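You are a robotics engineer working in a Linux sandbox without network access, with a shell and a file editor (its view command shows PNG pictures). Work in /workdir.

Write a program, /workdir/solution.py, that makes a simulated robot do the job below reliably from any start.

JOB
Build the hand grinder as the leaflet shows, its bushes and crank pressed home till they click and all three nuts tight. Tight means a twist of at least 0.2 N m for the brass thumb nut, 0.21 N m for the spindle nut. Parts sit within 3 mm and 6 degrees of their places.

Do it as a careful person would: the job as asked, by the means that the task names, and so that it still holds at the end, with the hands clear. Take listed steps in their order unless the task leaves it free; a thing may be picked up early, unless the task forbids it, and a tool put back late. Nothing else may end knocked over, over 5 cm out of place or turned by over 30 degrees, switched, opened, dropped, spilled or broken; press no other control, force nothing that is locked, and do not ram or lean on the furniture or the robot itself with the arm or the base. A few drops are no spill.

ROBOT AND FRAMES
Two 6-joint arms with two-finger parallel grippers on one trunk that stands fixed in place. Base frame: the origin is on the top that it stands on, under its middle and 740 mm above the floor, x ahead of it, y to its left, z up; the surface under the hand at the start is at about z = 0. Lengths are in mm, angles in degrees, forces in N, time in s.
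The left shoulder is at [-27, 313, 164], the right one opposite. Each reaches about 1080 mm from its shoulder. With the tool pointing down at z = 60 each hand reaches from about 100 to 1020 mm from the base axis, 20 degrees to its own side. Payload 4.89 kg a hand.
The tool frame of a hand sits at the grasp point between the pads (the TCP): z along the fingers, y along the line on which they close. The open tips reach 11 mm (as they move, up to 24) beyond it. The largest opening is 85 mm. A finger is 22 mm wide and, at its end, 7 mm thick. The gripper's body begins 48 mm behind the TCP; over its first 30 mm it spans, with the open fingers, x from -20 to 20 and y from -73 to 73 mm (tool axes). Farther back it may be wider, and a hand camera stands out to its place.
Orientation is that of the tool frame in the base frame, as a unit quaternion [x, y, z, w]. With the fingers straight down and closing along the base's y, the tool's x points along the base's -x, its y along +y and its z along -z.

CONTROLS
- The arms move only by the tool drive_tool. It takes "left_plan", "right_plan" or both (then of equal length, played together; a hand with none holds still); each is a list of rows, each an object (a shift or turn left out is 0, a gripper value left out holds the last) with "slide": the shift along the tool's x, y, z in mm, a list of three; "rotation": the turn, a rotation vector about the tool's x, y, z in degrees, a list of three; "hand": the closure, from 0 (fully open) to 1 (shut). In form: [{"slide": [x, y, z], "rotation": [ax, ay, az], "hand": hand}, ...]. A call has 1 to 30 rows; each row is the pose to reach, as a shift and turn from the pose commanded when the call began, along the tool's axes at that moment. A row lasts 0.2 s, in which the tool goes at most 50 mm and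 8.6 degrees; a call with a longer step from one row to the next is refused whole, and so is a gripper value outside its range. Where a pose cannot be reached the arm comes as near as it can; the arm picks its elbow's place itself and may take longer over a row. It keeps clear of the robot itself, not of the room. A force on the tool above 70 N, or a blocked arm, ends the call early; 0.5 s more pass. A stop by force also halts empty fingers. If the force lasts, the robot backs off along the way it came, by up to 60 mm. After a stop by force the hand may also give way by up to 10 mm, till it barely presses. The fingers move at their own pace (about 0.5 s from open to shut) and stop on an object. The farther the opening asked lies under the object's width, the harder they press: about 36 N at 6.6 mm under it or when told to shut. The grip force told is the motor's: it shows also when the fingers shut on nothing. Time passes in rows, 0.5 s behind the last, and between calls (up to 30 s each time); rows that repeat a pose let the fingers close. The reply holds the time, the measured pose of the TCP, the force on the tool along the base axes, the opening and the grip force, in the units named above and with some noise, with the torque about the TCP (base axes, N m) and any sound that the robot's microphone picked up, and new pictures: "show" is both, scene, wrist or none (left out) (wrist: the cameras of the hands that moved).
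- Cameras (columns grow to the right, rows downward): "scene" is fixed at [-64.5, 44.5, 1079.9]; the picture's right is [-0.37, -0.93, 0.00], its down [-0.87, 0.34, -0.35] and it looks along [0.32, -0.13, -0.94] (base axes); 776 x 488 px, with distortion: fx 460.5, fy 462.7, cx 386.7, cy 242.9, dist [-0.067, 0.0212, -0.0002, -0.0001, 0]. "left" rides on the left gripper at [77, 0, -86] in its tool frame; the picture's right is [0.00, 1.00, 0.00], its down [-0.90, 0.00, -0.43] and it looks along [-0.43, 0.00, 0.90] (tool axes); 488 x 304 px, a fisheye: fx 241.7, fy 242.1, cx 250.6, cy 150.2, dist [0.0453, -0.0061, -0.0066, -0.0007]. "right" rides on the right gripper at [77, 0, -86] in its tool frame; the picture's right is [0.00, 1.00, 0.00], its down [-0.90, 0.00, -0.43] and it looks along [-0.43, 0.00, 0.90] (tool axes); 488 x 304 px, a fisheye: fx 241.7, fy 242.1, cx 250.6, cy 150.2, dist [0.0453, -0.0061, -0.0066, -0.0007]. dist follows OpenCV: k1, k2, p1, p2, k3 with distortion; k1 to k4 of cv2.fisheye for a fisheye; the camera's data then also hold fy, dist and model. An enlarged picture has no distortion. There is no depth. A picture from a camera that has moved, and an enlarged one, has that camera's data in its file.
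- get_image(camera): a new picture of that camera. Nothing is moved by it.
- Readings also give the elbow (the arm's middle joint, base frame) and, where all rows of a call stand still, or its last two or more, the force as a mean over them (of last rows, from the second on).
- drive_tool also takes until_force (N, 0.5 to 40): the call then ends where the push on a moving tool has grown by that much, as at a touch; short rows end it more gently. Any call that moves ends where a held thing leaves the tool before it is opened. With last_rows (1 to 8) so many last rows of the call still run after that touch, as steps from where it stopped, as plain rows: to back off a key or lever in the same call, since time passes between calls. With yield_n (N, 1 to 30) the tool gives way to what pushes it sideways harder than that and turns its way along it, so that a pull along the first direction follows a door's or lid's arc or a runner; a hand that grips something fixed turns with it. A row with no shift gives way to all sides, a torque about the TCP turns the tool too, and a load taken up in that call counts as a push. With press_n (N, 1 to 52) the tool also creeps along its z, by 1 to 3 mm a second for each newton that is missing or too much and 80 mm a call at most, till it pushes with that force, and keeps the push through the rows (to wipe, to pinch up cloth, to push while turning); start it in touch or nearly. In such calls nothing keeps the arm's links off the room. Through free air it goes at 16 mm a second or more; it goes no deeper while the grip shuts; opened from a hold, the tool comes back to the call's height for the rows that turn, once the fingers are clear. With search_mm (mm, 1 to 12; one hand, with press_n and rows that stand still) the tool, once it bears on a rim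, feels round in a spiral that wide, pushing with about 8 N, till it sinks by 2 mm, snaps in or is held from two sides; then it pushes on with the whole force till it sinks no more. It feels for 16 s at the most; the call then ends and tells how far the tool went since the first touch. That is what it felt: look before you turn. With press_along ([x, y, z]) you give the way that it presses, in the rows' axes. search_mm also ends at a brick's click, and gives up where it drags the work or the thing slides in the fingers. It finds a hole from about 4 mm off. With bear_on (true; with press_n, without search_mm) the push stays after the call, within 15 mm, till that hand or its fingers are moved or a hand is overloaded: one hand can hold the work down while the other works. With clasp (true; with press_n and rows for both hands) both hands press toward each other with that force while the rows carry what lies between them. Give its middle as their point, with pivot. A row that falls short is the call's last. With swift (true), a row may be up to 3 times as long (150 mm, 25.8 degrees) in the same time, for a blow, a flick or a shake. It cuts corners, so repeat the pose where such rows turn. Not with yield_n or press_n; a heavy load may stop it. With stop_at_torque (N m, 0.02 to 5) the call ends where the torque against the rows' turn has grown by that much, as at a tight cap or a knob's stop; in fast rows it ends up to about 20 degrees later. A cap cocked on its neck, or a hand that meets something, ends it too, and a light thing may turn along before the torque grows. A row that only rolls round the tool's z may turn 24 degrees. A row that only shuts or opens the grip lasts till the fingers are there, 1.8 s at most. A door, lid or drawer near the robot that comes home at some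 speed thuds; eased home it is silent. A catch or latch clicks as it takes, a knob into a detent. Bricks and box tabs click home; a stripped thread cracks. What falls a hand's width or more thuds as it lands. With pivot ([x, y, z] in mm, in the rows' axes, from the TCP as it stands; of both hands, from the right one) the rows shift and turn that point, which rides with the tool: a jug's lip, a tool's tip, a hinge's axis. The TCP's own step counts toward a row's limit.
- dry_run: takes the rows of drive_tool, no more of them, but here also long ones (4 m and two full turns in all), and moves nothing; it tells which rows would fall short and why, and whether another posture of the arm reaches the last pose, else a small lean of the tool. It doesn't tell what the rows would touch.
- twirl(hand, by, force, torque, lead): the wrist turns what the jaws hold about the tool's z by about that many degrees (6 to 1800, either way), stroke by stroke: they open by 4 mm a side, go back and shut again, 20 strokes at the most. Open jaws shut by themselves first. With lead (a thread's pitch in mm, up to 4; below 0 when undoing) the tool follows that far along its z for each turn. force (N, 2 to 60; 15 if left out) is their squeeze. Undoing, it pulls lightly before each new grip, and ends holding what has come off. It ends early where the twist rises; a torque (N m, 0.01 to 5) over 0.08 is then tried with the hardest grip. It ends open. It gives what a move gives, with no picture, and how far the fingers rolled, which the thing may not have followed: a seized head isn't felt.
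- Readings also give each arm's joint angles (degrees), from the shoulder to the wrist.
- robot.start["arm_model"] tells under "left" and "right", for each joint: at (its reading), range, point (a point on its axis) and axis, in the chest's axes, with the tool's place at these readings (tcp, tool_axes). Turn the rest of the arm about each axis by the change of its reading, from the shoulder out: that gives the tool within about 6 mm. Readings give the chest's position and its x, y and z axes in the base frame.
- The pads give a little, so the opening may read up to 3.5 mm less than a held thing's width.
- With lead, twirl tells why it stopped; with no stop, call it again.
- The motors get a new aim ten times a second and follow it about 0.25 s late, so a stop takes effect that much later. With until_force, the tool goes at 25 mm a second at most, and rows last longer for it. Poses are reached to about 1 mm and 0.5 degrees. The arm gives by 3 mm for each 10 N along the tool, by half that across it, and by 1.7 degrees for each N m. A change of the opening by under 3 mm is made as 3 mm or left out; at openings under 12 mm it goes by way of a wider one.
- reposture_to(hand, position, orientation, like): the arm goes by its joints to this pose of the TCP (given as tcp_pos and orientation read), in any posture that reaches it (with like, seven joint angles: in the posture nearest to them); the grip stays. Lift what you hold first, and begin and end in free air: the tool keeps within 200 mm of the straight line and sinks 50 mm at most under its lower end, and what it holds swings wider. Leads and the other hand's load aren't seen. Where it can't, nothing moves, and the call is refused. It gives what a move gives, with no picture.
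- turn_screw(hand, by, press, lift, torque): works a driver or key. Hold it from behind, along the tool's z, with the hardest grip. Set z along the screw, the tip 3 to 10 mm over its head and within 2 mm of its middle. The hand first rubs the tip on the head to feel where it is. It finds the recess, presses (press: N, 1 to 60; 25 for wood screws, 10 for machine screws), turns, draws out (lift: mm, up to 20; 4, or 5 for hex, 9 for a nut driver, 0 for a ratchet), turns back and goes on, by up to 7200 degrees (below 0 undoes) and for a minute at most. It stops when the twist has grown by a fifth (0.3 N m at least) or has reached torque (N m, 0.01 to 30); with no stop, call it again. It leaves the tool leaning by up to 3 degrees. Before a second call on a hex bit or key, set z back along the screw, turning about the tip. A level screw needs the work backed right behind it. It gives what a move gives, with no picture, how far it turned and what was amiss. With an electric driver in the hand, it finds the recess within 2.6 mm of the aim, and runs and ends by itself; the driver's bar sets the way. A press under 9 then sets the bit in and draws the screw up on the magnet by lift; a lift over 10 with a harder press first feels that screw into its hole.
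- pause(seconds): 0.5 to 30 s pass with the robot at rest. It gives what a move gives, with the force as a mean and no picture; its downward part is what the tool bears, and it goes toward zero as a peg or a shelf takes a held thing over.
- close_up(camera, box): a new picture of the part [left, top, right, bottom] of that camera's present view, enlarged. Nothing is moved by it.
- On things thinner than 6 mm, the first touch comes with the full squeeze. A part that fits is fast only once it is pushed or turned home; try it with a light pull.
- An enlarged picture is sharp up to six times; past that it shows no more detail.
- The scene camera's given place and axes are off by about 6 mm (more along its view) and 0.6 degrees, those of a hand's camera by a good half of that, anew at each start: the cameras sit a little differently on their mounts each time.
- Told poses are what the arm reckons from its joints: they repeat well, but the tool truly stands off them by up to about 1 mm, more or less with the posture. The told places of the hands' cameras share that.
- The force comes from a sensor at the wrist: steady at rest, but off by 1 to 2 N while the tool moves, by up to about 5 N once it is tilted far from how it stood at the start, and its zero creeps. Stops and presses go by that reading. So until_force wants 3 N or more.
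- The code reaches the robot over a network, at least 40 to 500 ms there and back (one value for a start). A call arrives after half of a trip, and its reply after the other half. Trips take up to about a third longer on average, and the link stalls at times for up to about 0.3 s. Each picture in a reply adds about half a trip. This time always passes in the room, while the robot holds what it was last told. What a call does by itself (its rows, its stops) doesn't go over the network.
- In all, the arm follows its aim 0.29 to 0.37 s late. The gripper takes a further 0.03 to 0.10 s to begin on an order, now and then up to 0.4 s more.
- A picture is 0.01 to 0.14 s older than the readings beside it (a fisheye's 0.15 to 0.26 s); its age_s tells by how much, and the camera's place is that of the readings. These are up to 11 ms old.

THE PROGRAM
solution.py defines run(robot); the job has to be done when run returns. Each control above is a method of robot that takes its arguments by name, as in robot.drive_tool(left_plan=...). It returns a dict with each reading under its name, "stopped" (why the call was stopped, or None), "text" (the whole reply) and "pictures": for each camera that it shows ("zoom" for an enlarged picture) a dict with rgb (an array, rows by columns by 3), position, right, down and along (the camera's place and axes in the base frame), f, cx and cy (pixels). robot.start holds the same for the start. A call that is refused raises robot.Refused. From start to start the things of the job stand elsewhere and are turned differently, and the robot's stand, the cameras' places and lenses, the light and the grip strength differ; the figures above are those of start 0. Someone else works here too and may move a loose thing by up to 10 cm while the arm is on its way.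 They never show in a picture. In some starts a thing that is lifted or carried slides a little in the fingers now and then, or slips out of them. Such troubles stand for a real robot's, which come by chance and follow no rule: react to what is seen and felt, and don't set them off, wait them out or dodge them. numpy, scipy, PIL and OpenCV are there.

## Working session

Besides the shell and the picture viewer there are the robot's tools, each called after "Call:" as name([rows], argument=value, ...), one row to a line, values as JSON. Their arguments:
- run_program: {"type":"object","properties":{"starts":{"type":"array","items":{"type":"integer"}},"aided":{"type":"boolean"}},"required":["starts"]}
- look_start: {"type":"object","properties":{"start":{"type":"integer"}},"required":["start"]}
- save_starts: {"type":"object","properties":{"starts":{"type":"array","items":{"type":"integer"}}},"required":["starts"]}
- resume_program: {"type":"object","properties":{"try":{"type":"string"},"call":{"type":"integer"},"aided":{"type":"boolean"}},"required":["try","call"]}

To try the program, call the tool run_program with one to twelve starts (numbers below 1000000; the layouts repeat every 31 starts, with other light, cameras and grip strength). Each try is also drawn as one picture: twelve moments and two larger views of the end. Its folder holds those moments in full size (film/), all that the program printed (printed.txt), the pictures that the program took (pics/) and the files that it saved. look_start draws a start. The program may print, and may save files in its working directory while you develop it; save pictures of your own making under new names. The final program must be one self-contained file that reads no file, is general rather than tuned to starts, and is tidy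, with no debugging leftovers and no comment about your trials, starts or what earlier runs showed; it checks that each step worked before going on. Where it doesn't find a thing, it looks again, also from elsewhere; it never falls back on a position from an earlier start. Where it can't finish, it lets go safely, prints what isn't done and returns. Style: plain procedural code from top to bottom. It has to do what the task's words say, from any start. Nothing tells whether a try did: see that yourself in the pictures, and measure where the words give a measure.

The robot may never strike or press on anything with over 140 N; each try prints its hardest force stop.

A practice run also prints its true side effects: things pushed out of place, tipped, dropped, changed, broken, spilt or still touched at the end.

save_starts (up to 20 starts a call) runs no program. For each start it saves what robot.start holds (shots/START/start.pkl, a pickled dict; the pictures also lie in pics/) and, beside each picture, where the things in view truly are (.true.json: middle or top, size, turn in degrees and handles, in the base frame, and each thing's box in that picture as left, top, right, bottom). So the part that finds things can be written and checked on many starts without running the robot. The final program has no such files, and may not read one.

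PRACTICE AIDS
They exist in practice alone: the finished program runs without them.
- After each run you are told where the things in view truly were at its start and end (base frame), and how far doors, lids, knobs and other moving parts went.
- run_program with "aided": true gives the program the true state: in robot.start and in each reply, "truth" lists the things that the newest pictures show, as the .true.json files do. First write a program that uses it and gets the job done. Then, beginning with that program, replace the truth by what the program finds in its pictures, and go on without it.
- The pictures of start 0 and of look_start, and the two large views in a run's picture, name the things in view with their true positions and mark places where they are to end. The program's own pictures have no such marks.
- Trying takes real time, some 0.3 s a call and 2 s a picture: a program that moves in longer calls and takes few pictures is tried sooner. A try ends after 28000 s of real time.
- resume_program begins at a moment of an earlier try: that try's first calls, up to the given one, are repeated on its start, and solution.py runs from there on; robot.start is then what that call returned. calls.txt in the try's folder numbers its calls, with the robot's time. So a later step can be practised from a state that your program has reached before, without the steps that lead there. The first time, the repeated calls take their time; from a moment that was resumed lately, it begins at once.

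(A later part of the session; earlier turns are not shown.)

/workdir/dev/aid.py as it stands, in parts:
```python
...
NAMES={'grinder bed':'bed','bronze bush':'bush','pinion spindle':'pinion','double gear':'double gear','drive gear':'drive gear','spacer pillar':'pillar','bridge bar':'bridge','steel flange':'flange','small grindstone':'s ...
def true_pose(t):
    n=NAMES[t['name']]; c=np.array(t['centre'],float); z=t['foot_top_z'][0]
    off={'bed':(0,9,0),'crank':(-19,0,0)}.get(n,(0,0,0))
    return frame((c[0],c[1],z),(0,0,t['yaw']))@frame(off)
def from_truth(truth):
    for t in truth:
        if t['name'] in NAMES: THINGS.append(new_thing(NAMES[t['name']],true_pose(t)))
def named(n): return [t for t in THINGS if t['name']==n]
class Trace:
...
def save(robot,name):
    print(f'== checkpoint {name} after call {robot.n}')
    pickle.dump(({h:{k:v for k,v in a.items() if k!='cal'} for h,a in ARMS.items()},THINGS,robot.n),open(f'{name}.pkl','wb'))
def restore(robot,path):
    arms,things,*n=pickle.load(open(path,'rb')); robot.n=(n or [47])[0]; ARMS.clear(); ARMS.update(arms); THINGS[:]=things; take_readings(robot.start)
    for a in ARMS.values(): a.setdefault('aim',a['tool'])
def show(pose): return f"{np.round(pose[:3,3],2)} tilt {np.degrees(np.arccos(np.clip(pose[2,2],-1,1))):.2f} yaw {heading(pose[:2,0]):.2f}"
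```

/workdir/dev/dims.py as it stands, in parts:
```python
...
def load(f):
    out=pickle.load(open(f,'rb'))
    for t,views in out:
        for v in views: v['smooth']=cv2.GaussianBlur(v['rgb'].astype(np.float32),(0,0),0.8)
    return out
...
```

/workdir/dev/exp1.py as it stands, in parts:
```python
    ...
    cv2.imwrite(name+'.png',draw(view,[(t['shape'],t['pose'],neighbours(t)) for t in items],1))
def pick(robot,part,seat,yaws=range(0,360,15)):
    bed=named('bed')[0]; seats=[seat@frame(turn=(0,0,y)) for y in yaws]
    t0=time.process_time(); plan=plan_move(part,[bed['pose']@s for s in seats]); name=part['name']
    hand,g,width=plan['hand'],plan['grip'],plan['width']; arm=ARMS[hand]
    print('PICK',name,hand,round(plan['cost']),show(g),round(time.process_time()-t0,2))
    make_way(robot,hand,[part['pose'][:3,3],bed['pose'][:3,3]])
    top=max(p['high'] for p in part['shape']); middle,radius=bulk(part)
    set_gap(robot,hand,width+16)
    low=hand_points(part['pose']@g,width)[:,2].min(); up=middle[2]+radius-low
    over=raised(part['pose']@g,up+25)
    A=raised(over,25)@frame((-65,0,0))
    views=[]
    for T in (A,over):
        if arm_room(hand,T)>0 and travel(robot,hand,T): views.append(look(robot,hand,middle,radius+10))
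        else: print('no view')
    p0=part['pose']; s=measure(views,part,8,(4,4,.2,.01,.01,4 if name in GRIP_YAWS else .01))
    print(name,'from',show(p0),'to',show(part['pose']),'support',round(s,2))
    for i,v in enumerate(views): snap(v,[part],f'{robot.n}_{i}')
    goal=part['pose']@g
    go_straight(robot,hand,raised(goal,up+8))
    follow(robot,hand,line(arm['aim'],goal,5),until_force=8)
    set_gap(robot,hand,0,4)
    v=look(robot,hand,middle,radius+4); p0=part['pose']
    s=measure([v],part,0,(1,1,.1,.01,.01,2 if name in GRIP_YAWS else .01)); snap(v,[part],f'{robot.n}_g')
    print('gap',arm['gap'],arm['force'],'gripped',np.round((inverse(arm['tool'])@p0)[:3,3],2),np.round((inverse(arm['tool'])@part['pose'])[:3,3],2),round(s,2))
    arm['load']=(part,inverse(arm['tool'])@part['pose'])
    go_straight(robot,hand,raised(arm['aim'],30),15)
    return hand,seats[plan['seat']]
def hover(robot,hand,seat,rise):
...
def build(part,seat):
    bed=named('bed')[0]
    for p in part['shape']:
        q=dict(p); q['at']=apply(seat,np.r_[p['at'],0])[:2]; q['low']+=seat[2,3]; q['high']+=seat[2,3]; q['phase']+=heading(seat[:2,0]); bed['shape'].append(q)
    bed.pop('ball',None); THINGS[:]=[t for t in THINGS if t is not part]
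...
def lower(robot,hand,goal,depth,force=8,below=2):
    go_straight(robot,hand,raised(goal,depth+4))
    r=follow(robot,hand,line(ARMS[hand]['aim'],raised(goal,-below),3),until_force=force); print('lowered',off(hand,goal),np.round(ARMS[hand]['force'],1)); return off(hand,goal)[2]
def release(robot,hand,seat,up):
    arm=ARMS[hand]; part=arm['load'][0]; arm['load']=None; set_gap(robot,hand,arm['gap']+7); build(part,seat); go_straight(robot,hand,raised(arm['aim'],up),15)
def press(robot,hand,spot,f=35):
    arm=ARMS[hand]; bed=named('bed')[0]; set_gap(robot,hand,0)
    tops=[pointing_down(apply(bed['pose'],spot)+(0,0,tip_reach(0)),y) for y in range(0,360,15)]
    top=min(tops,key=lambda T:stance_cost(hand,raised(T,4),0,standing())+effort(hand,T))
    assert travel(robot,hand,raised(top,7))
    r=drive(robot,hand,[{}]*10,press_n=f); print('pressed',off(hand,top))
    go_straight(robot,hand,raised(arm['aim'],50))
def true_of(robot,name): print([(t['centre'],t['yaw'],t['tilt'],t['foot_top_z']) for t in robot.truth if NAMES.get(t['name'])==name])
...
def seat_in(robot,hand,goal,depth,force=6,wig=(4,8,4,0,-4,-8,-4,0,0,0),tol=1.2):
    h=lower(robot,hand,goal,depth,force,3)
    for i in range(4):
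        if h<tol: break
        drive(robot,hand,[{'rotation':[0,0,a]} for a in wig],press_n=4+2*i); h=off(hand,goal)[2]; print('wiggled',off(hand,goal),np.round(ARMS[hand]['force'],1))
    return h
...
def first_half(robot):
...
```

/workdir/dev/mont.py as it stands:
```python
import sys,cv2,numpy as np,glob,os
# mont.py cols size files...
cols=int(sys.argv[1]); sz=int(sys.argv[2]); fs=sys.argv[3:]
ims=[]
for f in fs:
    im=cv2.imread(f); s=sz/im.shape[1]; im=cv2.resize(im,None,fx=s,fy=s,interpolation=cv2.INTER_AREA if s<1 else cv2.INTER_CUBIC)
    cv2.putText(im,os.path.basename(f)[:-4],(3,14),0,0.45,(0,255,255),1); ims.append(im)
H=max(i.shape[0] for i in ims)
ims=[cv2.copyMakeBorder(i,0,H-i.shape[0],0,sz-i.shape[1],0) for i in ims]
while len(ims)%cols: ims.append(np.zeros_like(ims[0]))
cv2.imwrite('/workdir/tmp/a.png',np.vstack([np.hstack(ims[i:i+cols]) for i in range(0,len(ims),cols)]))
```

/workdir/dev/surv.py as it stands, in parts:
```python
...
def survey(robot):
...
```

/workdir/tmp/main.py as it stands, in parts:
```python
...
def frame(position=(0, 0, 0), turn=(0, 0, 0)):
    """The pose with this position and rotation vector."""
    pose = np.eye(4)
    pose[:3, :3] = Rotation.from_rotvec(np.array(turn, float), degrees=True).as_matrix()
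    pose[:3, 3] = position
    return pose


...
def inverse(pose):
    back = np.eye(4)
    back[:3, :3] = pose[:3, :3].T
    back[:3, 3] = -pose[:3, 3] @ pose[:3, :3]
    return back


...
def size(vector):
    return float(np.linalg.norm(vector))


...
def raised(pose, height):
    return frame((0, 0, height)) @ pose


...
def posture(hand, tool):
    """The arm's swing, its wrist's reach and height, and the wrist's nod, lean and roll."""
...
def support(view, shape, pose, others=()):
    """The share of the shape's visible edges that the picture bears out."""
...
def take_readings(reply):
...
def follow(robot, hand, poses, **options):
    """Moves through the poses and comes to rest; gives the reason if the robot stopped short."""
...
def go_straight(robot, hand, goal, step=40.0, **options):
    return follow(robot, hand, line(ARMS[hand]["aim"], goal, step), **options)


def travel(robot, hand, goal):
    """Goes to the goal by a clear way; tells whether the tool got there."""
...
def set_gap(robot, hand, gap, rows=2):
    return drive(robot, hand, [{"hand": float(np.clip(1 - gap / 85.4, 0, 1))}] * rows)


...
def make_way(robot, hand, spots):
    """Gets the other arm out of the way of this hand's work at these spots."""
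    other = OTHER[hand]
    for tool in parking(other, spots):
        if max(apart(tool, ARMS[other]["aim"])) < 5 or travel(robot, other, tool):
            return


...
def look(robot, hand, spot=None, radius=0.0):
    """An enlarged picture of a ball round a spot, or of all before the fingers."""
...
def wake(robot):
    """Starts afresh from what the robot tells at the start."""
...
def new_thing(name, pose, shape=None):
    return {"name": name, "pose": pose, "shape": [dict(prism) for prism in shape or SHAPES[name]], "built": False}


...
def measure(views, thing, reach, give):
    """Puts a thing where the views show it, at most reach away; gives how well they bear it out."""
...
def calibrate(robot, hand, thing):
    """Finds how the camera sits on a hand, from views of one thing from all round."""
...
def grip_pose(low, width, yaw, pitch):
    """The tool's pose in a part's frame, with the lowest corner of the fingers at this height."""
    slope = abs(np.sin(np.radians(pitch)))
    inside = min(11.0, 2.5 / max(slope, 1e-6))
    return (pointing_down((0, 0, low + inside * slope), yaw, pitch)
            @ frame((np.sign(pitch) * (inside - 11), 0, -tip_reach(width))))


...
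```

```bash
cd /workdir; grep "lowered\|wiggled\|PICK" runs/024_start4/printed.txt | cut -c1-60 | head -32; sed -n '/PICK drive/,$p' runs/024_start4/printed.txt | grep -v '^\(left\|right\|chest\|$\)'| cut -c1-420
```

```text
PICK bush left 62 [-0.   -0.   39.02] tilt 180.00 yaw -90.00
lowered [-0.02  0.2  -0.74] [0.  1.3 2.3]
PICK bush left 63 [-0.    0.   39.02] tilt 180.00 yaw 150.00
lowered [-0.09 -0.01 12.35] [ 0.   0.9 -0.9]
PICK bush left 66 [-0.    0.   39.02] tilt 180.00 yaw 105.00
lowered [-0.42  0.02  1.8 ] [-0.4  1.3  0.2]
PICK pinion right 25 [-0.    0.   87.47] tilt 180.00 yaw 120
lowered [-0.18  0.39 -0.62] [0.1 0.6 1.7]
PICK double gear left 29 [-0.    0.   74.49] tilt 180.00 yaw
lowered [ 0.66 -1.28  8.17] [-1.  -0.5 -2.6]
wiggled [ 0.66 -0.68  8.17] [-2.7 -0.3  0.1]
wiggled [ 0.36 -0.68  8.07] [-3.2 -2.9  2.4]
wiggled [ 0.26 -1.18  7.77] [-3.7 -2.4  4.8]
wiggled [ 0.16 -1.58  7.47] [-3.4 -2.3  6.8]
PICK pillar right 36 [-0.   -0.   54.41] tilt 180.00 yaw -16
lowered [-0.08 -0.18  0.85] [-0.4  0.8  0.4]
PICK pillar right 34 [-0.   -0.   54.41] tilt 180.00 yaw -10
lowered [-0.07  0.31  0.7 ] [-0.1  0.4  0.5]
PICK drive gear left 30 [ 0.    0.   75.49] tilt 180.00 yaw 
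lowered [ 0.21 -0.4  -0.3 ] [-1.1  1.5  3. ]
PICK bridge right 53 [-0.    0.   24.77] tilt 180.00 yaw 180
lowered [-0.61 -0.17  0.83] [-0.8  1.  -3.2]
PICK thumb nut left 49 [ 0.  0. 28.] tilt 180.00 yaw 30.00 0
PICK drive gear left 30 [ 0.    0.   75.49] tilt 180.00 yaw 45.00 1.1
drive gear from [163. 214.   0.] tilt 0.00 yaw 107.00 to [163.46 214.29  -0.55] tilt 0.00 yaw 107.00 support 0.82
gap 14.0 [0.2 0.8 0.2] gripped [ 0.65  0.3  75.15] [ 0.85  0.   75.13] 0.83
bed [196.07 -45.65   0.27] tilt 0.05 yaw 78.22 -> [196.43 -46.01  -0.09] tilt 0.05 yaw 77.92 0.6
held [ 0.85  0.   75.13] [ 0.98  0.1  75.13] [-0.03 -0.15 -0.17] 0.84
lowered [ 0.21 -0.4  -0.3 ] [-1.1  1.5  3. ]
[([187.0, -91.0, 66.0], 33.0, 0, [20.0, 112.0])]
[([195.0, -45.0, 49.0], -71.0, 3, [13.0, 85.0])]
[([206.0, -1.0, 76.0], 131.0, 0, [20.0, 131.0])]
== checkpoint drive after call 249
PICK bridge right 53 [-0.    0.   24.77] tilt 180.00 yaw 180.00 0.19
bridge from [ 460. -196.    0.] tilt 0.00 yaw 93.00 to [ 460.17 -195.83   -0.04] tilt 0.00 yaw 93.18 support 0.93
  #261 drive_tool {'until_force': 8} t=345.8 p=[460.3, -196.0, 39.2] F=[-0.2, 1.1, 0.0] T=[-0.17, -0.03, 0.02] gap=47.6 g=0.1 []
  #262 drive_tool {'until_force': 8} t=347.3 p=[460.2, -195.9, 25.0] F=[-0.8, 1.7, 0.1] T=[-0.24, -0.11, 0.01] gap=47.6 g=0.0 []
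gap 31.9 [-0.7  1.7  0.2] gripped [-0.21 -0.62 25.03] [-0.53 -0.36 25.02] 0.94
bed [196.43 -46.01  -0.09] tilt 0.05 yaw 77.92 -> [196.44 -45.84  -0.06] tilt 0.05 yaw 78.25 0.79
held [-0.53 -0.36 25.02] [-0.49 -0.36 24.85] [ 0.    0.28 -0.  ] 0.89
  #271 drive_tool {'until_force': 6} t=360.9 p=[195.5, -46.6, 95.8] F=[-0.5, 1.5, -4.0] T=[-0.16, -0.08, 0.03] gap=31.9 g=41.4 []
  #272 drive_tool {'until_force': 6} t=362.0 p=[195.5, -46.5, 95.8] F=[-0.8, 1.0, -3.2] T=[-0.07, -0.11, 0.03] gap=31.9 g=41.7 ["stopped in row 2 (right hand): the force on the tool changed by as much as was asked; the commanded pose now lies on the row's line, as far along as t"]
lowered [-0.61 -0.17  0.83] [-0.8  1.  -3.2]
[([196.0, -46.0, 76.0], 78.0, 0, [71.0, 81.0])]
== checkpoint bridge after call 276
PICK thumb nut left 49 [ 0.  0. 28.] tilt 180.00 yaw 30.00 0.92
no view
no view
Traceback (most recent call last):
  File "solution.py", line 22, in run
    hand,seat=pick(robot,named('thumb nut')[0],frame((x,0,80))); arm=ARMS[hand]
              ~~~~^^^^^^^^^^^^^^^^^^^^^^^^^^^^^^^^^^^^^^^^^^^^^
  File "/workdir/dev/exp1.py", line 20, in pick
    p0=part['pose']; s=measure(views,part,8,(4,4,.2,.01,.01,4 if name in GRIP_YAWS else .01))
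                       ~~~~~~~^^^^^^^^^^^^^^^^^^^^^^^^^^^^^^^^^^^^^^^^^^^^^^^^^^^^^^^^^^^^^^^
  File "/workdir/tmp/main.py", line 755, in measure
    thing["pose"] = slide_to_edges(views[0], shape, thing["pose"], np.eye(3)[:2], reach, others)
                                   ~~~~~^^^
IndexError: list index out of range
```

```bash
cd /workdir; head -24 runs/024_start4/printed.txt | cut -c1-200; ls runs/024_start4 | head -20; sed -n 44,75p runs/024_start4/calls.txt | tr '\n' ';'; cd runs/024_start4; python3 /workdir/dev/mont.py 5 380 $(ls *_[01gbh].png | sort -n | head -10)
```

```text
True [196.08 -46.05  -0.1 ] tilt 0.05 yaw 77.97
True [195.85 -46.04  -0.05] tilt 0.05 yaw 78.21
== checkpoint cal after call 45
PICK bush left 62 [-0.   -0.   39.02] tilt 180.00 yaw -90.00 1.7
bush from [174. 125.   0.] tilt 0.00 yaw -136.00 to [174.45 124.54  -0.16] tilt 0.00 yaw -136.00 support 0.79
gap 22.7 [0.  1.2 0.4] gripped [-0.04 -0.68 39.66] [ 0.09 -0.36 39.66] 0.68
bed [195.85 -46.04  -0.05] tilt 0.05 yaw 78.21 -> [196.39 -46.15   0.08] tilt 0.05 yaw 78.05 0.83
held [ 0.09 -0.36 39.66] [ 0.19 -0.37 39.62] [-0.37  0.01  0.  ] 0.22
lowered [-0.02  0.2  -0.74] [0.  1.3 2.3]
pressed [ 0.52  0.08 -7.4 ]
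PICK bush left 63 [-0.    0.   39.02] tilt 180.00 yaw 150.00 1.4
bush from [317. 161.   0.] tilt 0.00 yaw 6.00 to [317.14 161.31  -0.23] tilt 0.00 yaw 6.00 support 0.85
gap 22.7 [-0.2  1.1 -0.1] gripped [-0.05 -0.41 39.23] [ 0.19  0.04 39.23] 0.86
bed [196.39 -46.15   0.08] tilt 0.05 yaw 78.05 -> [196.08 -46.07   0.18] tilt 0.05 yaw 78.02 0.77
held [ 0.19  0.04 39.23] [-0.28  0.14 39.35] [-0.48 -1.11  0.  ] 0.86
lowered [-0.09 -0.01 12.35] [ 0.   0.9 -0.9]
pressed [-0.42  0.2   0.36]
PICK bush left 66 [-0.    0.   39.02] tilt 180.00 yaw 105.00 2.44
bush from [316.  10.   0.] tilt 0.00 yaw 53.00 to [316.49   9.86  -0.08] tilt 0.00 yaw 53.00 support 0.84
gap 22.1 [0.2 1.1 0.3] gripped [-0.05 -0.07 39.58] [ 0.06 -0.01 39.59] 0.81
bed [196.08 -46.07   0.18] tilt 0.05 yaw 78.02 -> [196.66 -45.8    0.54] tilt 0.05 yaw 77.94 0.74
held [ 0.06 -0.01 39.59] [-0.62  0.05 39.97] [-1.13 -0.4  -0.  ] 0.85
lowered [-0.42  0.02  1.8 ] [-0.4  1.3  0.2]
pressed [-0.55  0.02  0.38]
106_0.png
106_1.png
110_g.png
114_b.png
115_h.png
135_0.png
135_1.png
139_g.png
143_b.png
144_h.png
160_0.png
160_1.png
164_g.png
169_b.png
170_h.png
187_0.png
187_1.png
191_g.png
196_b.png
197_h.png
44 43.5 s drive_tool;45 43.5 s close_up;46 46.0 s dry_run;47 51.1 s drive_tool;48 52.6 s drive_tool;49 54.1 s drive_tool;50 54.3 s dry_run;51 56.7 s drive_tool;52 56.8 s close_up;53 56.9 s dry_run;54 58.2 s drive_tool;55 58.3 s close_up;56 59.5 s drive_tool;57 61.4 s drive_tool;58 63.1 s drive_tool;59 63.1 s close_up;60 64.6 s drive_tool;61 64.8 s dry_run;62 67.8 s drive_tool;63 67.9 s close_up;64 68.1 s close_up;65 69.2 s drive_tool;66 71.5 s drive_tool;67 72.8 s drive_tool;68 74.1 s drive_tool;69 75.4 s drive_tool;70 75.7 s dry_run;71 77.5 s drive_tool;72 78.6 s drive_tool;73 81.3 s drive_tool;74 82.6 s drive_tool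;75 85.5 s drive_tool;
```

View /workdir/tmp/a.png

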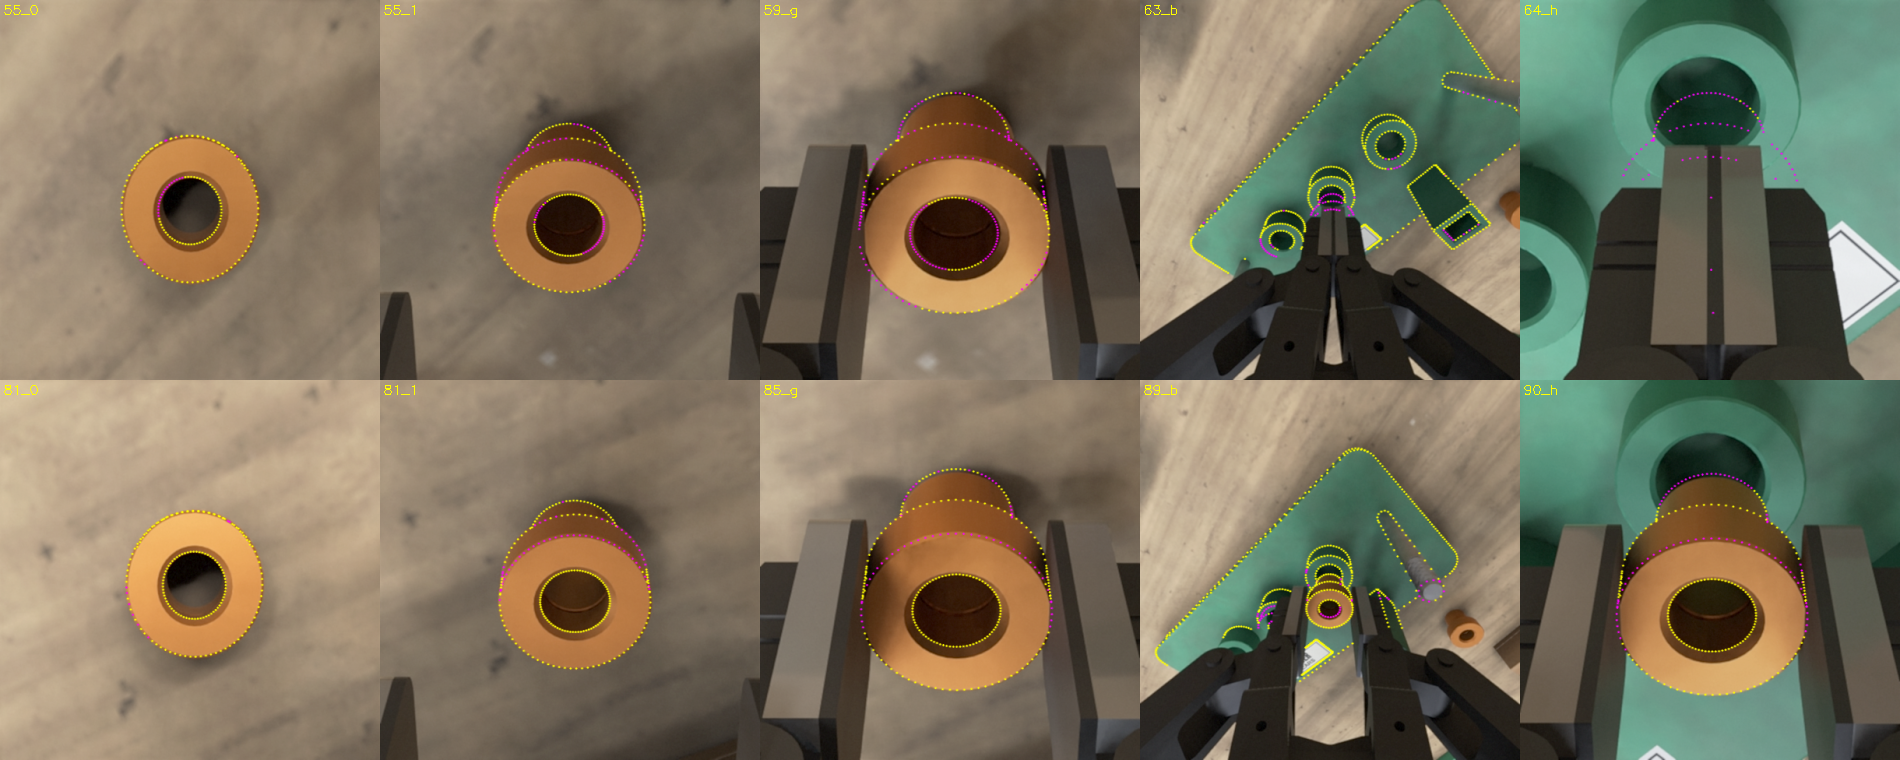

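```bash
cd /workdir; cat > solution.py <<'E'
import sys; sys.path.insert(0,'/workdir/dev')
from exp1 import *
def run(robot):
    robot=Trace(robot,0); restore(robot,'/workdir/runs/024_start4/cal.pkl')
    hand='left'; arm=ARMS[hand]; part=named('bush')[1]; make_way(robot,hand,[part['pose'][:3,3]])
    for i in range(24):
        low=(14.8,3)[i%2]; g=grip_pose(low,22.8,0,0); part['pose']=frame(part['pose'][:3,3]*(1,1,0))
        set_gap(robot,hand,40); assert travel(robot,hand,raised(part['pose']@g,35))
        s=measure([look(robot,hand,part['pose'][:3,3]+(0,0,10),45)],part,25,(4,4,.1,.01,.01,.01))
        if s<.5: print('lost'); break
        goal=part['pose']@g; go_straight(robot,hand,goal,15); set_gap(robot,hand,0,4); g0=arm['gap']; t0=robot.last['t']
        why=go_straight(robot,hand,raised(goal,12),15); g1=arm['gap']; t1=robot.last['t']
        if not why: why=follow(robot,hand,[frame((0,d,12))@goal for d in (20,40,20,0)*3])
        v=look(robot,hand,part['pose'][:3,3]+(0,0,22),25); P=fit([v],part['shape'],raised(part['pose'],12),np.array([2,.5,2,.1,5,.1]),axes=arm['tool'][:3,:3])
        print(i,low,g0,g1,arm['gap'],round(t1-t0,1),round(robot.last['t']-t1,1),why,np.round((inverse(arm['tool'])@P)[:3,3],1),round(support(v,part['shape'],P),2))
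        if arm['gap']>10: go_straight(robot,hand,raised(goal,.5),15)
        else: go_straight(robot,hand,raised(goal,35))
E
```

```text
(no output)
```

Call:
resume_program(try="024_start4", call=45, aided=true)

```text
start 4: the program crashed; ended at 58 s after 11 calls; force stops 0; side effects: none; picture: runs/025_start4/film.png
truly, at the start (base frame, mm): grinder bed middle [205.0, -48.0, 49.0], turned 78.0 degrees; drive gear middle [163.0, 214.0, 46.0], turned 107.0 degrees; double gear middle [521.0, 187.0, 34.0], turned 11.0 degrees; pinion spindle middle [323.0, -90.0, 56.0], turned 98.0 degrees; spacer pillar middle [439.0, -375.0, 50.0], turned -90.0 degrees; spacer pillar middle [439.0, -430.0, 50.0], turned -90.0 degrees; bridge bar middle [460.0, -196.0, 5.0], turned 93.0 degrees; steel flange middle [356.0, -318.0, 4.0], turned -113.0 degrees; small grindstone middle [273.0, -560.0, 8.0], turned 142.0 degrees; steel flange middle [258.0, -240.0, 4.0], turned -29.0 degrees; tool rest middle [529.0, -535.0, 42.0], turned 176.0 degrees; bronze bush middle [316.0, 10.0, 11.0], turned 53.0 degrees; bronze bush middle [317.0, 161.0, 11.0], turned 6.0 degrees; bronze bush middle [174.0, 125.0, 11.0], turned -136.0 degrees; brass thumb nut middle [109.0, -274.0, 7.0], turned 71.0 degrees; brass thumb nut middle [589.0, -466.0, 7.0], turned 149.0 degrees
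truly, at the end (base frame, mm): grinder bed middle [205.0, -48.0, 49.0], turned 78.0 degrees; drive gear middle [163.0, 214.0, 46.0], turned 107.0 degrees; double gear middle [521.0, 187.0, 34.0], turned 11.0 degrees; pinion spindle middle [323.0, -90.0, 56.0], turned 98.0 degrees; spacer pillar middle [439.0, -375.0, 50.0], turned -90.0 degrees; spacer pillar middle [439.0, -430.0, 50.0], turned -90.0 degrees; bridge bar middle [460.0, -196.0, 5.0], turned 93.0 degrees; steel flange middle [356.0, -318.0, 4.0], turned -113.0 degrees; small grindstone middle [273.0, -560.0, 8.0], turned 142.0 degrees; steel flange middle [258.0, -240.0, 4.0], turned -29.0 degrees; tool rest middle [529.0, -535.0, 42.0], turned 176.0 degrees; bronze bush middle [316.0, 10.0, 11.0], turned 53.0 degrees; bronze bush middle [317.0, 194.0, 11.0], turned 9.0 degrees; bronze bush middle [174.0, 125.0, 11.0], turned -136.0 degrees; brass thumb nut middle [109.0, -274.0, 7.0], turned 71.0 degrees; brass thumb nut middle [589.0, -466.0, 7.0], turned 149.0 degrees
Traceback (most recent call last):
  File "solution.py", line 15, in run
    print(i,low,g0,g1,arm['gap'],round(t1-t0,1),round(robot.last['t']-t1,1),why,np.round((inverse(arm['tool'])@P)[:3,3],1),round(support(v,part['shape'],P),2))
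                                                      ~~~~~~~~~~^^^^^
KeyError: 't'
```

```bash
cd /workdir; python3 - <<'E'
s=open('solution.py').read()
s=s.replace("round(robot.last['t']-t1,1)","round(t2-t1,1)").replace("        v=look(robot,hand,part['pose'][:3,3]+(0,0,22)","        t2=robot.last['t']\n        v=look(robot,hand,part['pose'][:3,3]+(0,0,22)").replace("(0,0,10),45)],part,25","(0,0,10),70)],part,45").replace("part['pose']@g,35","part['pose']@g,60")
open('solution.py','w').write(s)
E
```

```text
(no output)
```

Call:
resume_program(try="024_start4", call=45, aided=true)

```text
start 4: the program ran to its end; ended at 343 s after 243 calls; force stops 0; side effects: hg bush1 is still touched; picture: runs/026_start4/film.png
truly, at the start (base frame, mm): grinder bed middle [205.0, -48.0, 49.0], turned 78.0 degrees; drive gear middle [163.0, 214.0, 46.0], turned 107.0 degrees; double gear middle [521.0, 187.0, 34.0], turned 11.0 degrees; pinion spindle middle [323.0, -90.0, 56.0], turned 98.0 degrees; spacer pillar middle [439.0, -375.0, 50.0], turned -90.0 degrees; spacer pillar middle [439.0, -430.0, 50.0], turned -90.0 degrees; bridge bar middle [460.0, -196.0, 5.0], turned 93.0 degrees; steel flange middle [356.0, -318.0, 4.0], turned -113.0 degrees; small grindstone middle [273.0, -560.0, 8.0], turned 142.0 degrees; steel flange middle [258.0, -240.0, 4.0], turned -29.0 degrees; tool rest middle [529.0, -535.0, 42.0], turned 176.0 degrees; bronze bush middle [316.0, 10.0, 11.0], turned 53.0 degrees; bronze bush middle [317.0, 161.0, 11.0], turned 6.0 degrees; bronze bush middle [174.0, 125.0, 11.0], turned -136.0 degrees; brass thumb nut middle [109.0, -274.0, 7.0], turned 71.0 degrees; brass thumb nut middle [589.0, -466.0, 7.0],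 turned 149.0 degrees
truly, at the end (base frame, mm): grinder bed middle [205.0, -48.0, 49.0], turned 78.0 degrees; drive gear middle [163.0, 214.0, 46.0], turned 107.0 degrees; double gear middle [521.0, 187.0, 34.0], turned 11.0 degrees; pinion spindle middle [323.0, -90.0, 56.0], turned 98.0 degrees; spacer pillar middle [439.0, -375.0, 50.0], turned -90.0 degrees; spacer pillar middle [439.0, -430.0, 50.0], turned -90.0 degrees; bridge bar middle [460.0, -196.0, 5.0], turned 93.0 degrees; steel flange middle [356.0, -318.0, 4.0], turned -113.0 degrees; small grindstone middle [273.0, -560.0, 8.0], turned 142.0 degrees; steel flange middle [258.0, -240.0, 4.0], turned -29.0 degrees; tool rest middle [529.0, -535.0, 42.0], turned 176.0 degrees; bronze bush middle [316.0, 10.0, 11.0], turned 53.0 degrees; bronze bush middle [318.0, 174.0, 11.0], turned 15.0 degrees; bronze bush middle [174.0, 125.0, 11.0], turned -136.0 degrees; brass thumb nut middle [109.0, -274.0, 7.0], turned 71.0 degrees; brass thumb nut middle [589.0, -466.0, 7.0], turned 149.0 degrees
0 14.8 22.7 22.7 22.7 1.2 3.3 None [-0.6 -0.6 39.8] 0.51
1 3 22.4 22.4 22.4 1.1 3.3 None [-0.4 -0.2 27.6] 0.77
2 14.8 22.7 22.7 22.7 1.1 3.3 None [-0.8  0.  40.6] 0.79
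3 3 22.4 22.4 22.4 1.1 3.3 None [-0.  -0.5 27.7] 0.56
4 14.8 22.7 22.7 22.7 1.1 3.3 None [-0.4  0.  39.6] 0.84
5 3 22.4 22.4 22.4 1.1 3.3 None [ 0.5 -0.7 26.6] 0.54
6 14.8 22.4 22.4 22.4 1.0 3.3 None [ 0.1 -0.6 38.6] 0.46
7 3 22.4 22.4 22.4 1.1 3.3 None [-0.8 -0.1 28.7] 0.75
8 14.8 22.4 22.4 22.4 1.1 3.3 None [-0.5  0.  39.8] 0.83
9 3 22.1 22.1 22.1 1.1 3.3 None [ 0.  -0.3 27.4] 0.69
10 14.8 22.1 22.1 22.1 1.1 3.3 None [-0.6 -0.3 39.8] 0.59
11 3 22.1 22.1 22.1 1.1 3.3 None [ 0.2 -0.8 26. ] 0.45
12 14.8 22.1 22.1 22.1 1.1 3.3 None [-0.  -0.  39.6] 0.59
13 3 22.1 22.1 22.1 1.1 3.3 None [-1. -0. 28.] 0.83
14 14.8 22.1 22.1 22.1 1.1 3.3 None [-1.2 -0.1 40.3] 0.72
15 3 22.1 22.1 22.1 1.1 3.3 None [-0.3 -0.8 27.2] 0.49
16 14.8 22.1 22.1 22.1 1.1 3.3 None [-1.   0.1 39.8] 0.84
17 3 22.1 22.1 22.1 1.1 3.3 None [-1.1 -0.  28.1] 0.82
18 14.8 22.1 22.1 22.1 1.0 3.3 None [ 0.6 -0.5 38.7] 0.54
19 3 22.1 22.1 22.1 1.0 3.3 None [ 0.6  1.2 26.4] 0.31
20 14.8 22.1 22.1 22.1 1.1 3.3 None [-0.9  0.1 39.6] 0.84
21 3 22.1 22.1 22.1 1.1 3.3 None [-0.9  0.  28.1] 0.84
22 14.8 22.1 22.1 22.1 1.1 3.3 None [-0.7  0.1 39.6] 0.85
23 3 22.1 22.1 22.4 1.1 3.3 None [ 0.5 -0.7 26.6] 0.36
```

```bash
cd /workdir; python3 - <<'E'
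s=open('dev/exp1.py').read()
s=s.replace("def pick(robot,part,seat","def pick1(robot,part,seat")
s+='''
def pick(robot,part,seat,yaws=range(0,360,15)):
    for k in range(3):
        hand,s=pick1(robot,part,seat,yaws); arm=ARMS[hand]; bed=named('bed')[0]
        if arm['gap']>3: travel(robot,hand,raised(bed['pose']@s@inverse(arm['load'][1]),100))
        if arm['gap']>3: return hand,s
        print('DROPPED',part['name']); arm['load']=None; go_straight(robot,hand,raised(arm['aim'],100)); robot.get_image(camera=hand)
        t=min([t for t in robot.truth if NAMES.get(t['name'])==part['name']],key=lambda t:size(t['centre'][:2]-part['pose'][:2,3])); print(t); assert t['tilt']<3
        part['pose']=true_pose(t)
def tw(robot,hand,**kw):
    arm=ARMS[hand]; z=arm['tool'][2,3]; r=take_readings(robot.twirl(hand=hand,**kw)); arm['aim']=arm['tool']
    print('TWIRL',kw,'dz',round(arm['tool'][2,3]-z,2),'gap',arm['gap'],np.round(arm['force'],1),np.round(posture(hand,arm['tool'])[5]),[l for l in r['text'].split('\\n') if l and not l.startswith(('left','right','chest','truth'))],[k for k in r if not k.startswith(('left','right','chest'))])
    robot.get_image(camera=hand); return r
'''
open('dev/exp1.py','w').write(s)
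E
cat > solution.py <<'E'
import sys; sys.path.insert(0,'/workdir/dev')
from exp1 import *
def run(robot):
    robot=Trace(robot,0); wake(robot)
    from_truth(pickle.load(open('/workdir/runs/023_start8/survey.pkl','rb'))['truth'])
    THINGS.append(new_thing('crank',frame((370.6,-338,22),(0,0,-92)))); THINGS.append(new_thing('spindle nut',frame((248,-284,0))))
    THINGS.append(new_thing('wall',frame((800,0,0)),[bar(100,2000,0,1500,'pale')]))
    THINGS.append(new_thing('leaflet',frame((620,20,0)),[bar(100-16*k,225,44*k,44*k+44,'pale') for k in range(6)]))
    bed=named('bed')[0]
    for hand in SIDE:
        make_way(robot,hand,[bed['pose'][:3,3]]); print(calibrate(robot,hand,bed),show(bed['pose']))
    save(robot,'cal')
    first_half(robot)
    hand,seat=pick(robot,named('drive gear')[0],frame((-46,0,20))); arm=ARMS[hand]; part=arm['load'][0]
    goal=hover(robot,hand,seat,35)
    seat_in(robot,hand,goal,17,8); release(robot,hand,seat,70)
    hand,seat=pick(robot,named('bridge')[0],frame((0,0,70)),(0,180))
    goal=hover(robot,hand,seat,71); seat_in(robot,hand,goal,61,wig=(0,)*8); release(robot,hand,seat,80)
    save(robot,'bridge')
    for x in (-92,92):
        hand,seat=pick(robot,named('thumb nut')[0],frame((x,0,81))); arm=ARMS[hand]
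        goal=hover(robot,hand,seat,27); lower(robot,hand,goal,17,4); robot.get_image(camera=hand); true_of(robot,'thumb nut'); save(robot,'nut')
        for i in range(4):
            r=tw(robot,hand,by=1800,force=15,torque=0.3,lead=1.25); true_of(robot,'thumb nut')
        arm['load']=None; build(named('thumb nut')[0],seat); go_straight(robot,hand,raised(arm['aim'],70),15)
    for name,z,d in (('flange',82,49),('stone',90,41),('flange',106,25)):
        hand,seat=pick(robot,named(name)[0],frame((46,0,z)))
        goal=hover(robot,hand,seat,d+10); seat_in(robot,hand,goal,d); release(robot,hand,seat,70); robot.get_image(camera=hand); true_of(robot,name)
    robot.verbose=1
    hand,seat=pick(robot,named('tool rest')[0],frame((46,-44,14)),(0,180))
    goal=hover(robot,hand,seat,57); seat_in(robot,hand,goal,47,wig=(0,)*8); release(robot,hand,seat,70); robot.get_image(camera=hand); true_of(robot,'tool rest')
    hand,seat=pick(robot,named('crank')[0],frame((-46,0,97)),(180,))
    goal=hover(robot,hand,seat,25); seat_in(robot,hand,goal,15); robot.get_image(camera=hand); true_of(robot,'crank');true_of(robot,'drive gear'); release(robot,hand,seat,70); press(robot,hand,(-46,0,118)); robot.get_image(camera=hand); true_of(robot,'crank')
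    hand,seat=pick(robot,named('spindle nut')[0],frame((46,0,114))); arm=ARMS[hand]
    goal=hover(robot,hand,seat,27); lower(robot,hand,goal,17,4); robot.get_image(camera=hand); true_of(robot,'spindle nut'); save(robot,'snut')
    for i in range(4):
        r=tw(robot,hand,by=1800,force=15,torque=0.3,lead=1.25); true_of(robot,'spindle nut'); true_of(robot,'crank'); true_of(robot,'pinion')
    arm['load']=None; go_straight(robot,hand,raised(arm['aim'],70),15)
    print(' \n'*900)
E
```

```text
(no output)
```

Call:
run_program(starts=[8], aided=true)

```text
start 8: the program crashed; ended at 204 s after 147 calls; force stops 0; side effects: none; picture: runs/027_start8/film.png
truly, at the start (base frame, mm): grinder bed middle [257.0, -15.0, 49.0], turned -13.0 degrees; drive gear middle [539.0, 340.0, 46.0], turned -54.0 degrees; double gear middle [291.0, 293.0, 34.0], turned 83.0 degrees; pinion spindle middle [308.0, 191.0, 56.0], turned 35.0 degrees; spacer pillar middle [378.0, -168.0, 50.0], turned -92.0 degrees; spacer pillar middle [375.0, -223.0, 50.0], turned -92.0 degrees; bridge bar middle [442.0, 44.0, 5.0], turned -82.0 degrees; steel flange middle [132.0, 154.0, 4.0], turned 174.0 degrees; small grindstone middle [268.0, -399.0, 8.0], turned 34.0 degrees; steel flange middle [494.0, -321.0, 4.0], turned -144.0 degrees; tool rest middle [128.0, -125.0, 42.0], turned 179.0 degrees; bronze bush middle [152.0, 97.0, 11.0], turned 18.0 degrees; bronze bush middle [162.0, 274.0, 11.0], turned -35.0 degrees; bronze bush middle [315.0, 425.0, 11.0], turned -24.0 degrees; brass thumb nut middle [227.0, 93.0, 7.0], turned -117.0 degrees; brass thumb nut middle [72.0, -162.0, 7.0], turned 72.0 degrees
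truly, at the end (base frame, mm): grinder bed middle [257.0, -15.0, 49.0], turned -13.0 degrees; drive gear middle [539.0, 340.0, 46.0], turned -54.0 degrees; double gear middle [291.0, 293.0, 34.0], turned 83.0 degrees; pinion spindle middle [323.0, 59.0, 17.0], turned 1.0 degrees; spacer pillar middle [378.0, -168.0, 50.0], turned -92.0 degrees; spacer pillar middle [375.0, -223.0, 50.0], turned -92.0 degrees; bridge bar middle [442.0, 44.0, 5.0], turned -82.0 degrees; steel flange middle [132.0, 154.0, 4.0], turned 174.0 degrees; small grindstone middle [268.0, -399.0, 8.0], turned 34.0 degrees; steel flange middle [494.0, -321.0, 4.0], turned -144.0 degrees; tool rest middle [128.0, -125.0, 42.0], turned 179.0 degrees; bronze bush middle [214.0, 4.0, 27.0], turned 17.0 degrees; bronze bush middle [303.0, -17.0, 27.0], turned -73.0 degrees; bronze bush middle [259.0, -7.0, 27.0], turned -89.0 degrees; brass thumb nut middle [227.0, 93.0, 7.0], turned -117.0 degrees; brass thumb nut middle [72.0, -162.0, 7.0], turned 72.0 degrees
.68] tilt 0.14 yaw -12.85 -> [258.87  -6.94   2.5 ] tilt 0.14 yaw -13.17 0.86
held [-3.68  0.23 41.49] [-3.61  0.25 41.61] [-0.25  0.37 -0.  ] 0.62
lowered [ 0.2   0.23 -0.25] [-1.3 -0.1  3.6]
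pressed [ 0.15  0.09 -1.72]
PICK bush right 69 [ 0.   -0.   39.02] tilt 180.00 yaw -75.00 1.68
no view
bush from [162. 274.   0.] tilt 0.00 yaw -35.00 to [162.55 276.06   0.05] tilt 0.00 yaw -35.00 support 0.77
gap 21.8 [0.3 0.2 0.7] gripped [ 0.06  0.82 38.55] [-0.08  0.74 38.54] 0.52
bed [258.87  -6.94   2.5 ] tilt 0.14 yaw -13.17 -> [258.45  -6.53   2.86] tilt 0.14 yaw -12.82 0.79
held [-0.08  0.74 38.54] [-0.04  0.64 38.78] [-0.36 -0.23  0.  ] 0.46
lowered [0.76 0.8  0.4 ] [2.  2.5 6.7]
pressed [ 0.62  0.09 -1.27]
PICK bush left 62 [-0.    0.   39.02] tilt 180.00 yaw 105.00 1.67
bush from [152.  97.   0.] tilt 0.00 yaw 18.00 to [151.89  96.56   0.13] tilt 0.00 yaw 18.00 support 0.6
gap 21.8 [0.3 0.1 0. ] gripped [ 0.04  0.24 39.57] [-0.05  0.22 39.57] 0.54
bed [258.45  -6.53   2.86] tilt 0.14 yaw -12.82 -> [258.42  -6.7    2.86] tilt 0.14 yaw -13.15 0.83
held [-0.05  0.22 39.57] [-0.05  0.12 39.79] [0.96 0.4  0.  ] 0.6
lowered [ 0.18  0.29 -0.44] [ 0.1 -0.4  3.3]
pressed [ 0.3   0.09 -1.98]
PICK pinion left 24 [-0.    0.   87.47] tilt 180.00 yaw 120.00 0.66
pinion from [308. 191.   0.] tilt 0.00 yaw 35.00 to [308.76 190.62   0.1 ] tilt 0.00 yaw 35.00 support 0.53
gap 8.1 [0.3 0.3 0.1] gripped [-0.18 -0.36 87.6 ] [-0.82 -0.18 87.6 ] 0.73
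DROPPED pinion
{'name': 'pinion spindle', 'centre': [323.0, 59.0, 17.0], 'size': [31.0, 31.0, 111.0], 'yaw': 1.0, 'tilt': 87, 'foot_top_z': [-6.0, 40.0]}
Traceback (most recent call last):
  File "solution.py", line 13, in run
    first_half(robot)
    ~~~~~~~~~~^^^^^^^
  File "/workdir/dev/exp1.py", line 87, in first_half
    hand,seat=pick(robot,named('pinion')[0],frame((46,0,20)))
              ~~~~^^^^^^^^^^^^^^^^^^^^^^^^^^^^^^^^^^^^^^^^^^^
  File "/workdir/dev/exp1.py", line 102, in pick
    t=min([t for t in robot.truth if NAMES.get(t['name'])==part['name']],key=lambda t:size(t['centre'][:2]-part['pose'][:2,3])); print(t); assert t['tilt']<3
                                                                                                                                                  ^^^^^^^^^^^
AssertionError
```

```bash
cd /workdir; grep "lowered\|wiggled\|DROP\|pressed" runs/027_start8/printed.txt | cut -c1-60 | head -14 | tr '\n' ';'; sed -n '/PICK thumb/,$p' runs/027_start8/printed.txt | grep -v '^\(left\|right\|chest\| *$\|bed\|gap\|held\)'| grep -v get_image | cut -c1-600
```

```text
lowered [ 0.2   0.23 -0.25] [-1.3 -0.1  3.6];pressed [ 0.15  0.09 -1.72];lowered [0.76 0.8  0.4 ] [2.  2.5 6.7];pressed [ 0.62  0.09 -1.27];lowered [ 0.18  0.29 -0.44] [ 0.1 -0.4  3.3];pressed [ 0.3   0.09 -1.98];DROPPED pinion;
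```

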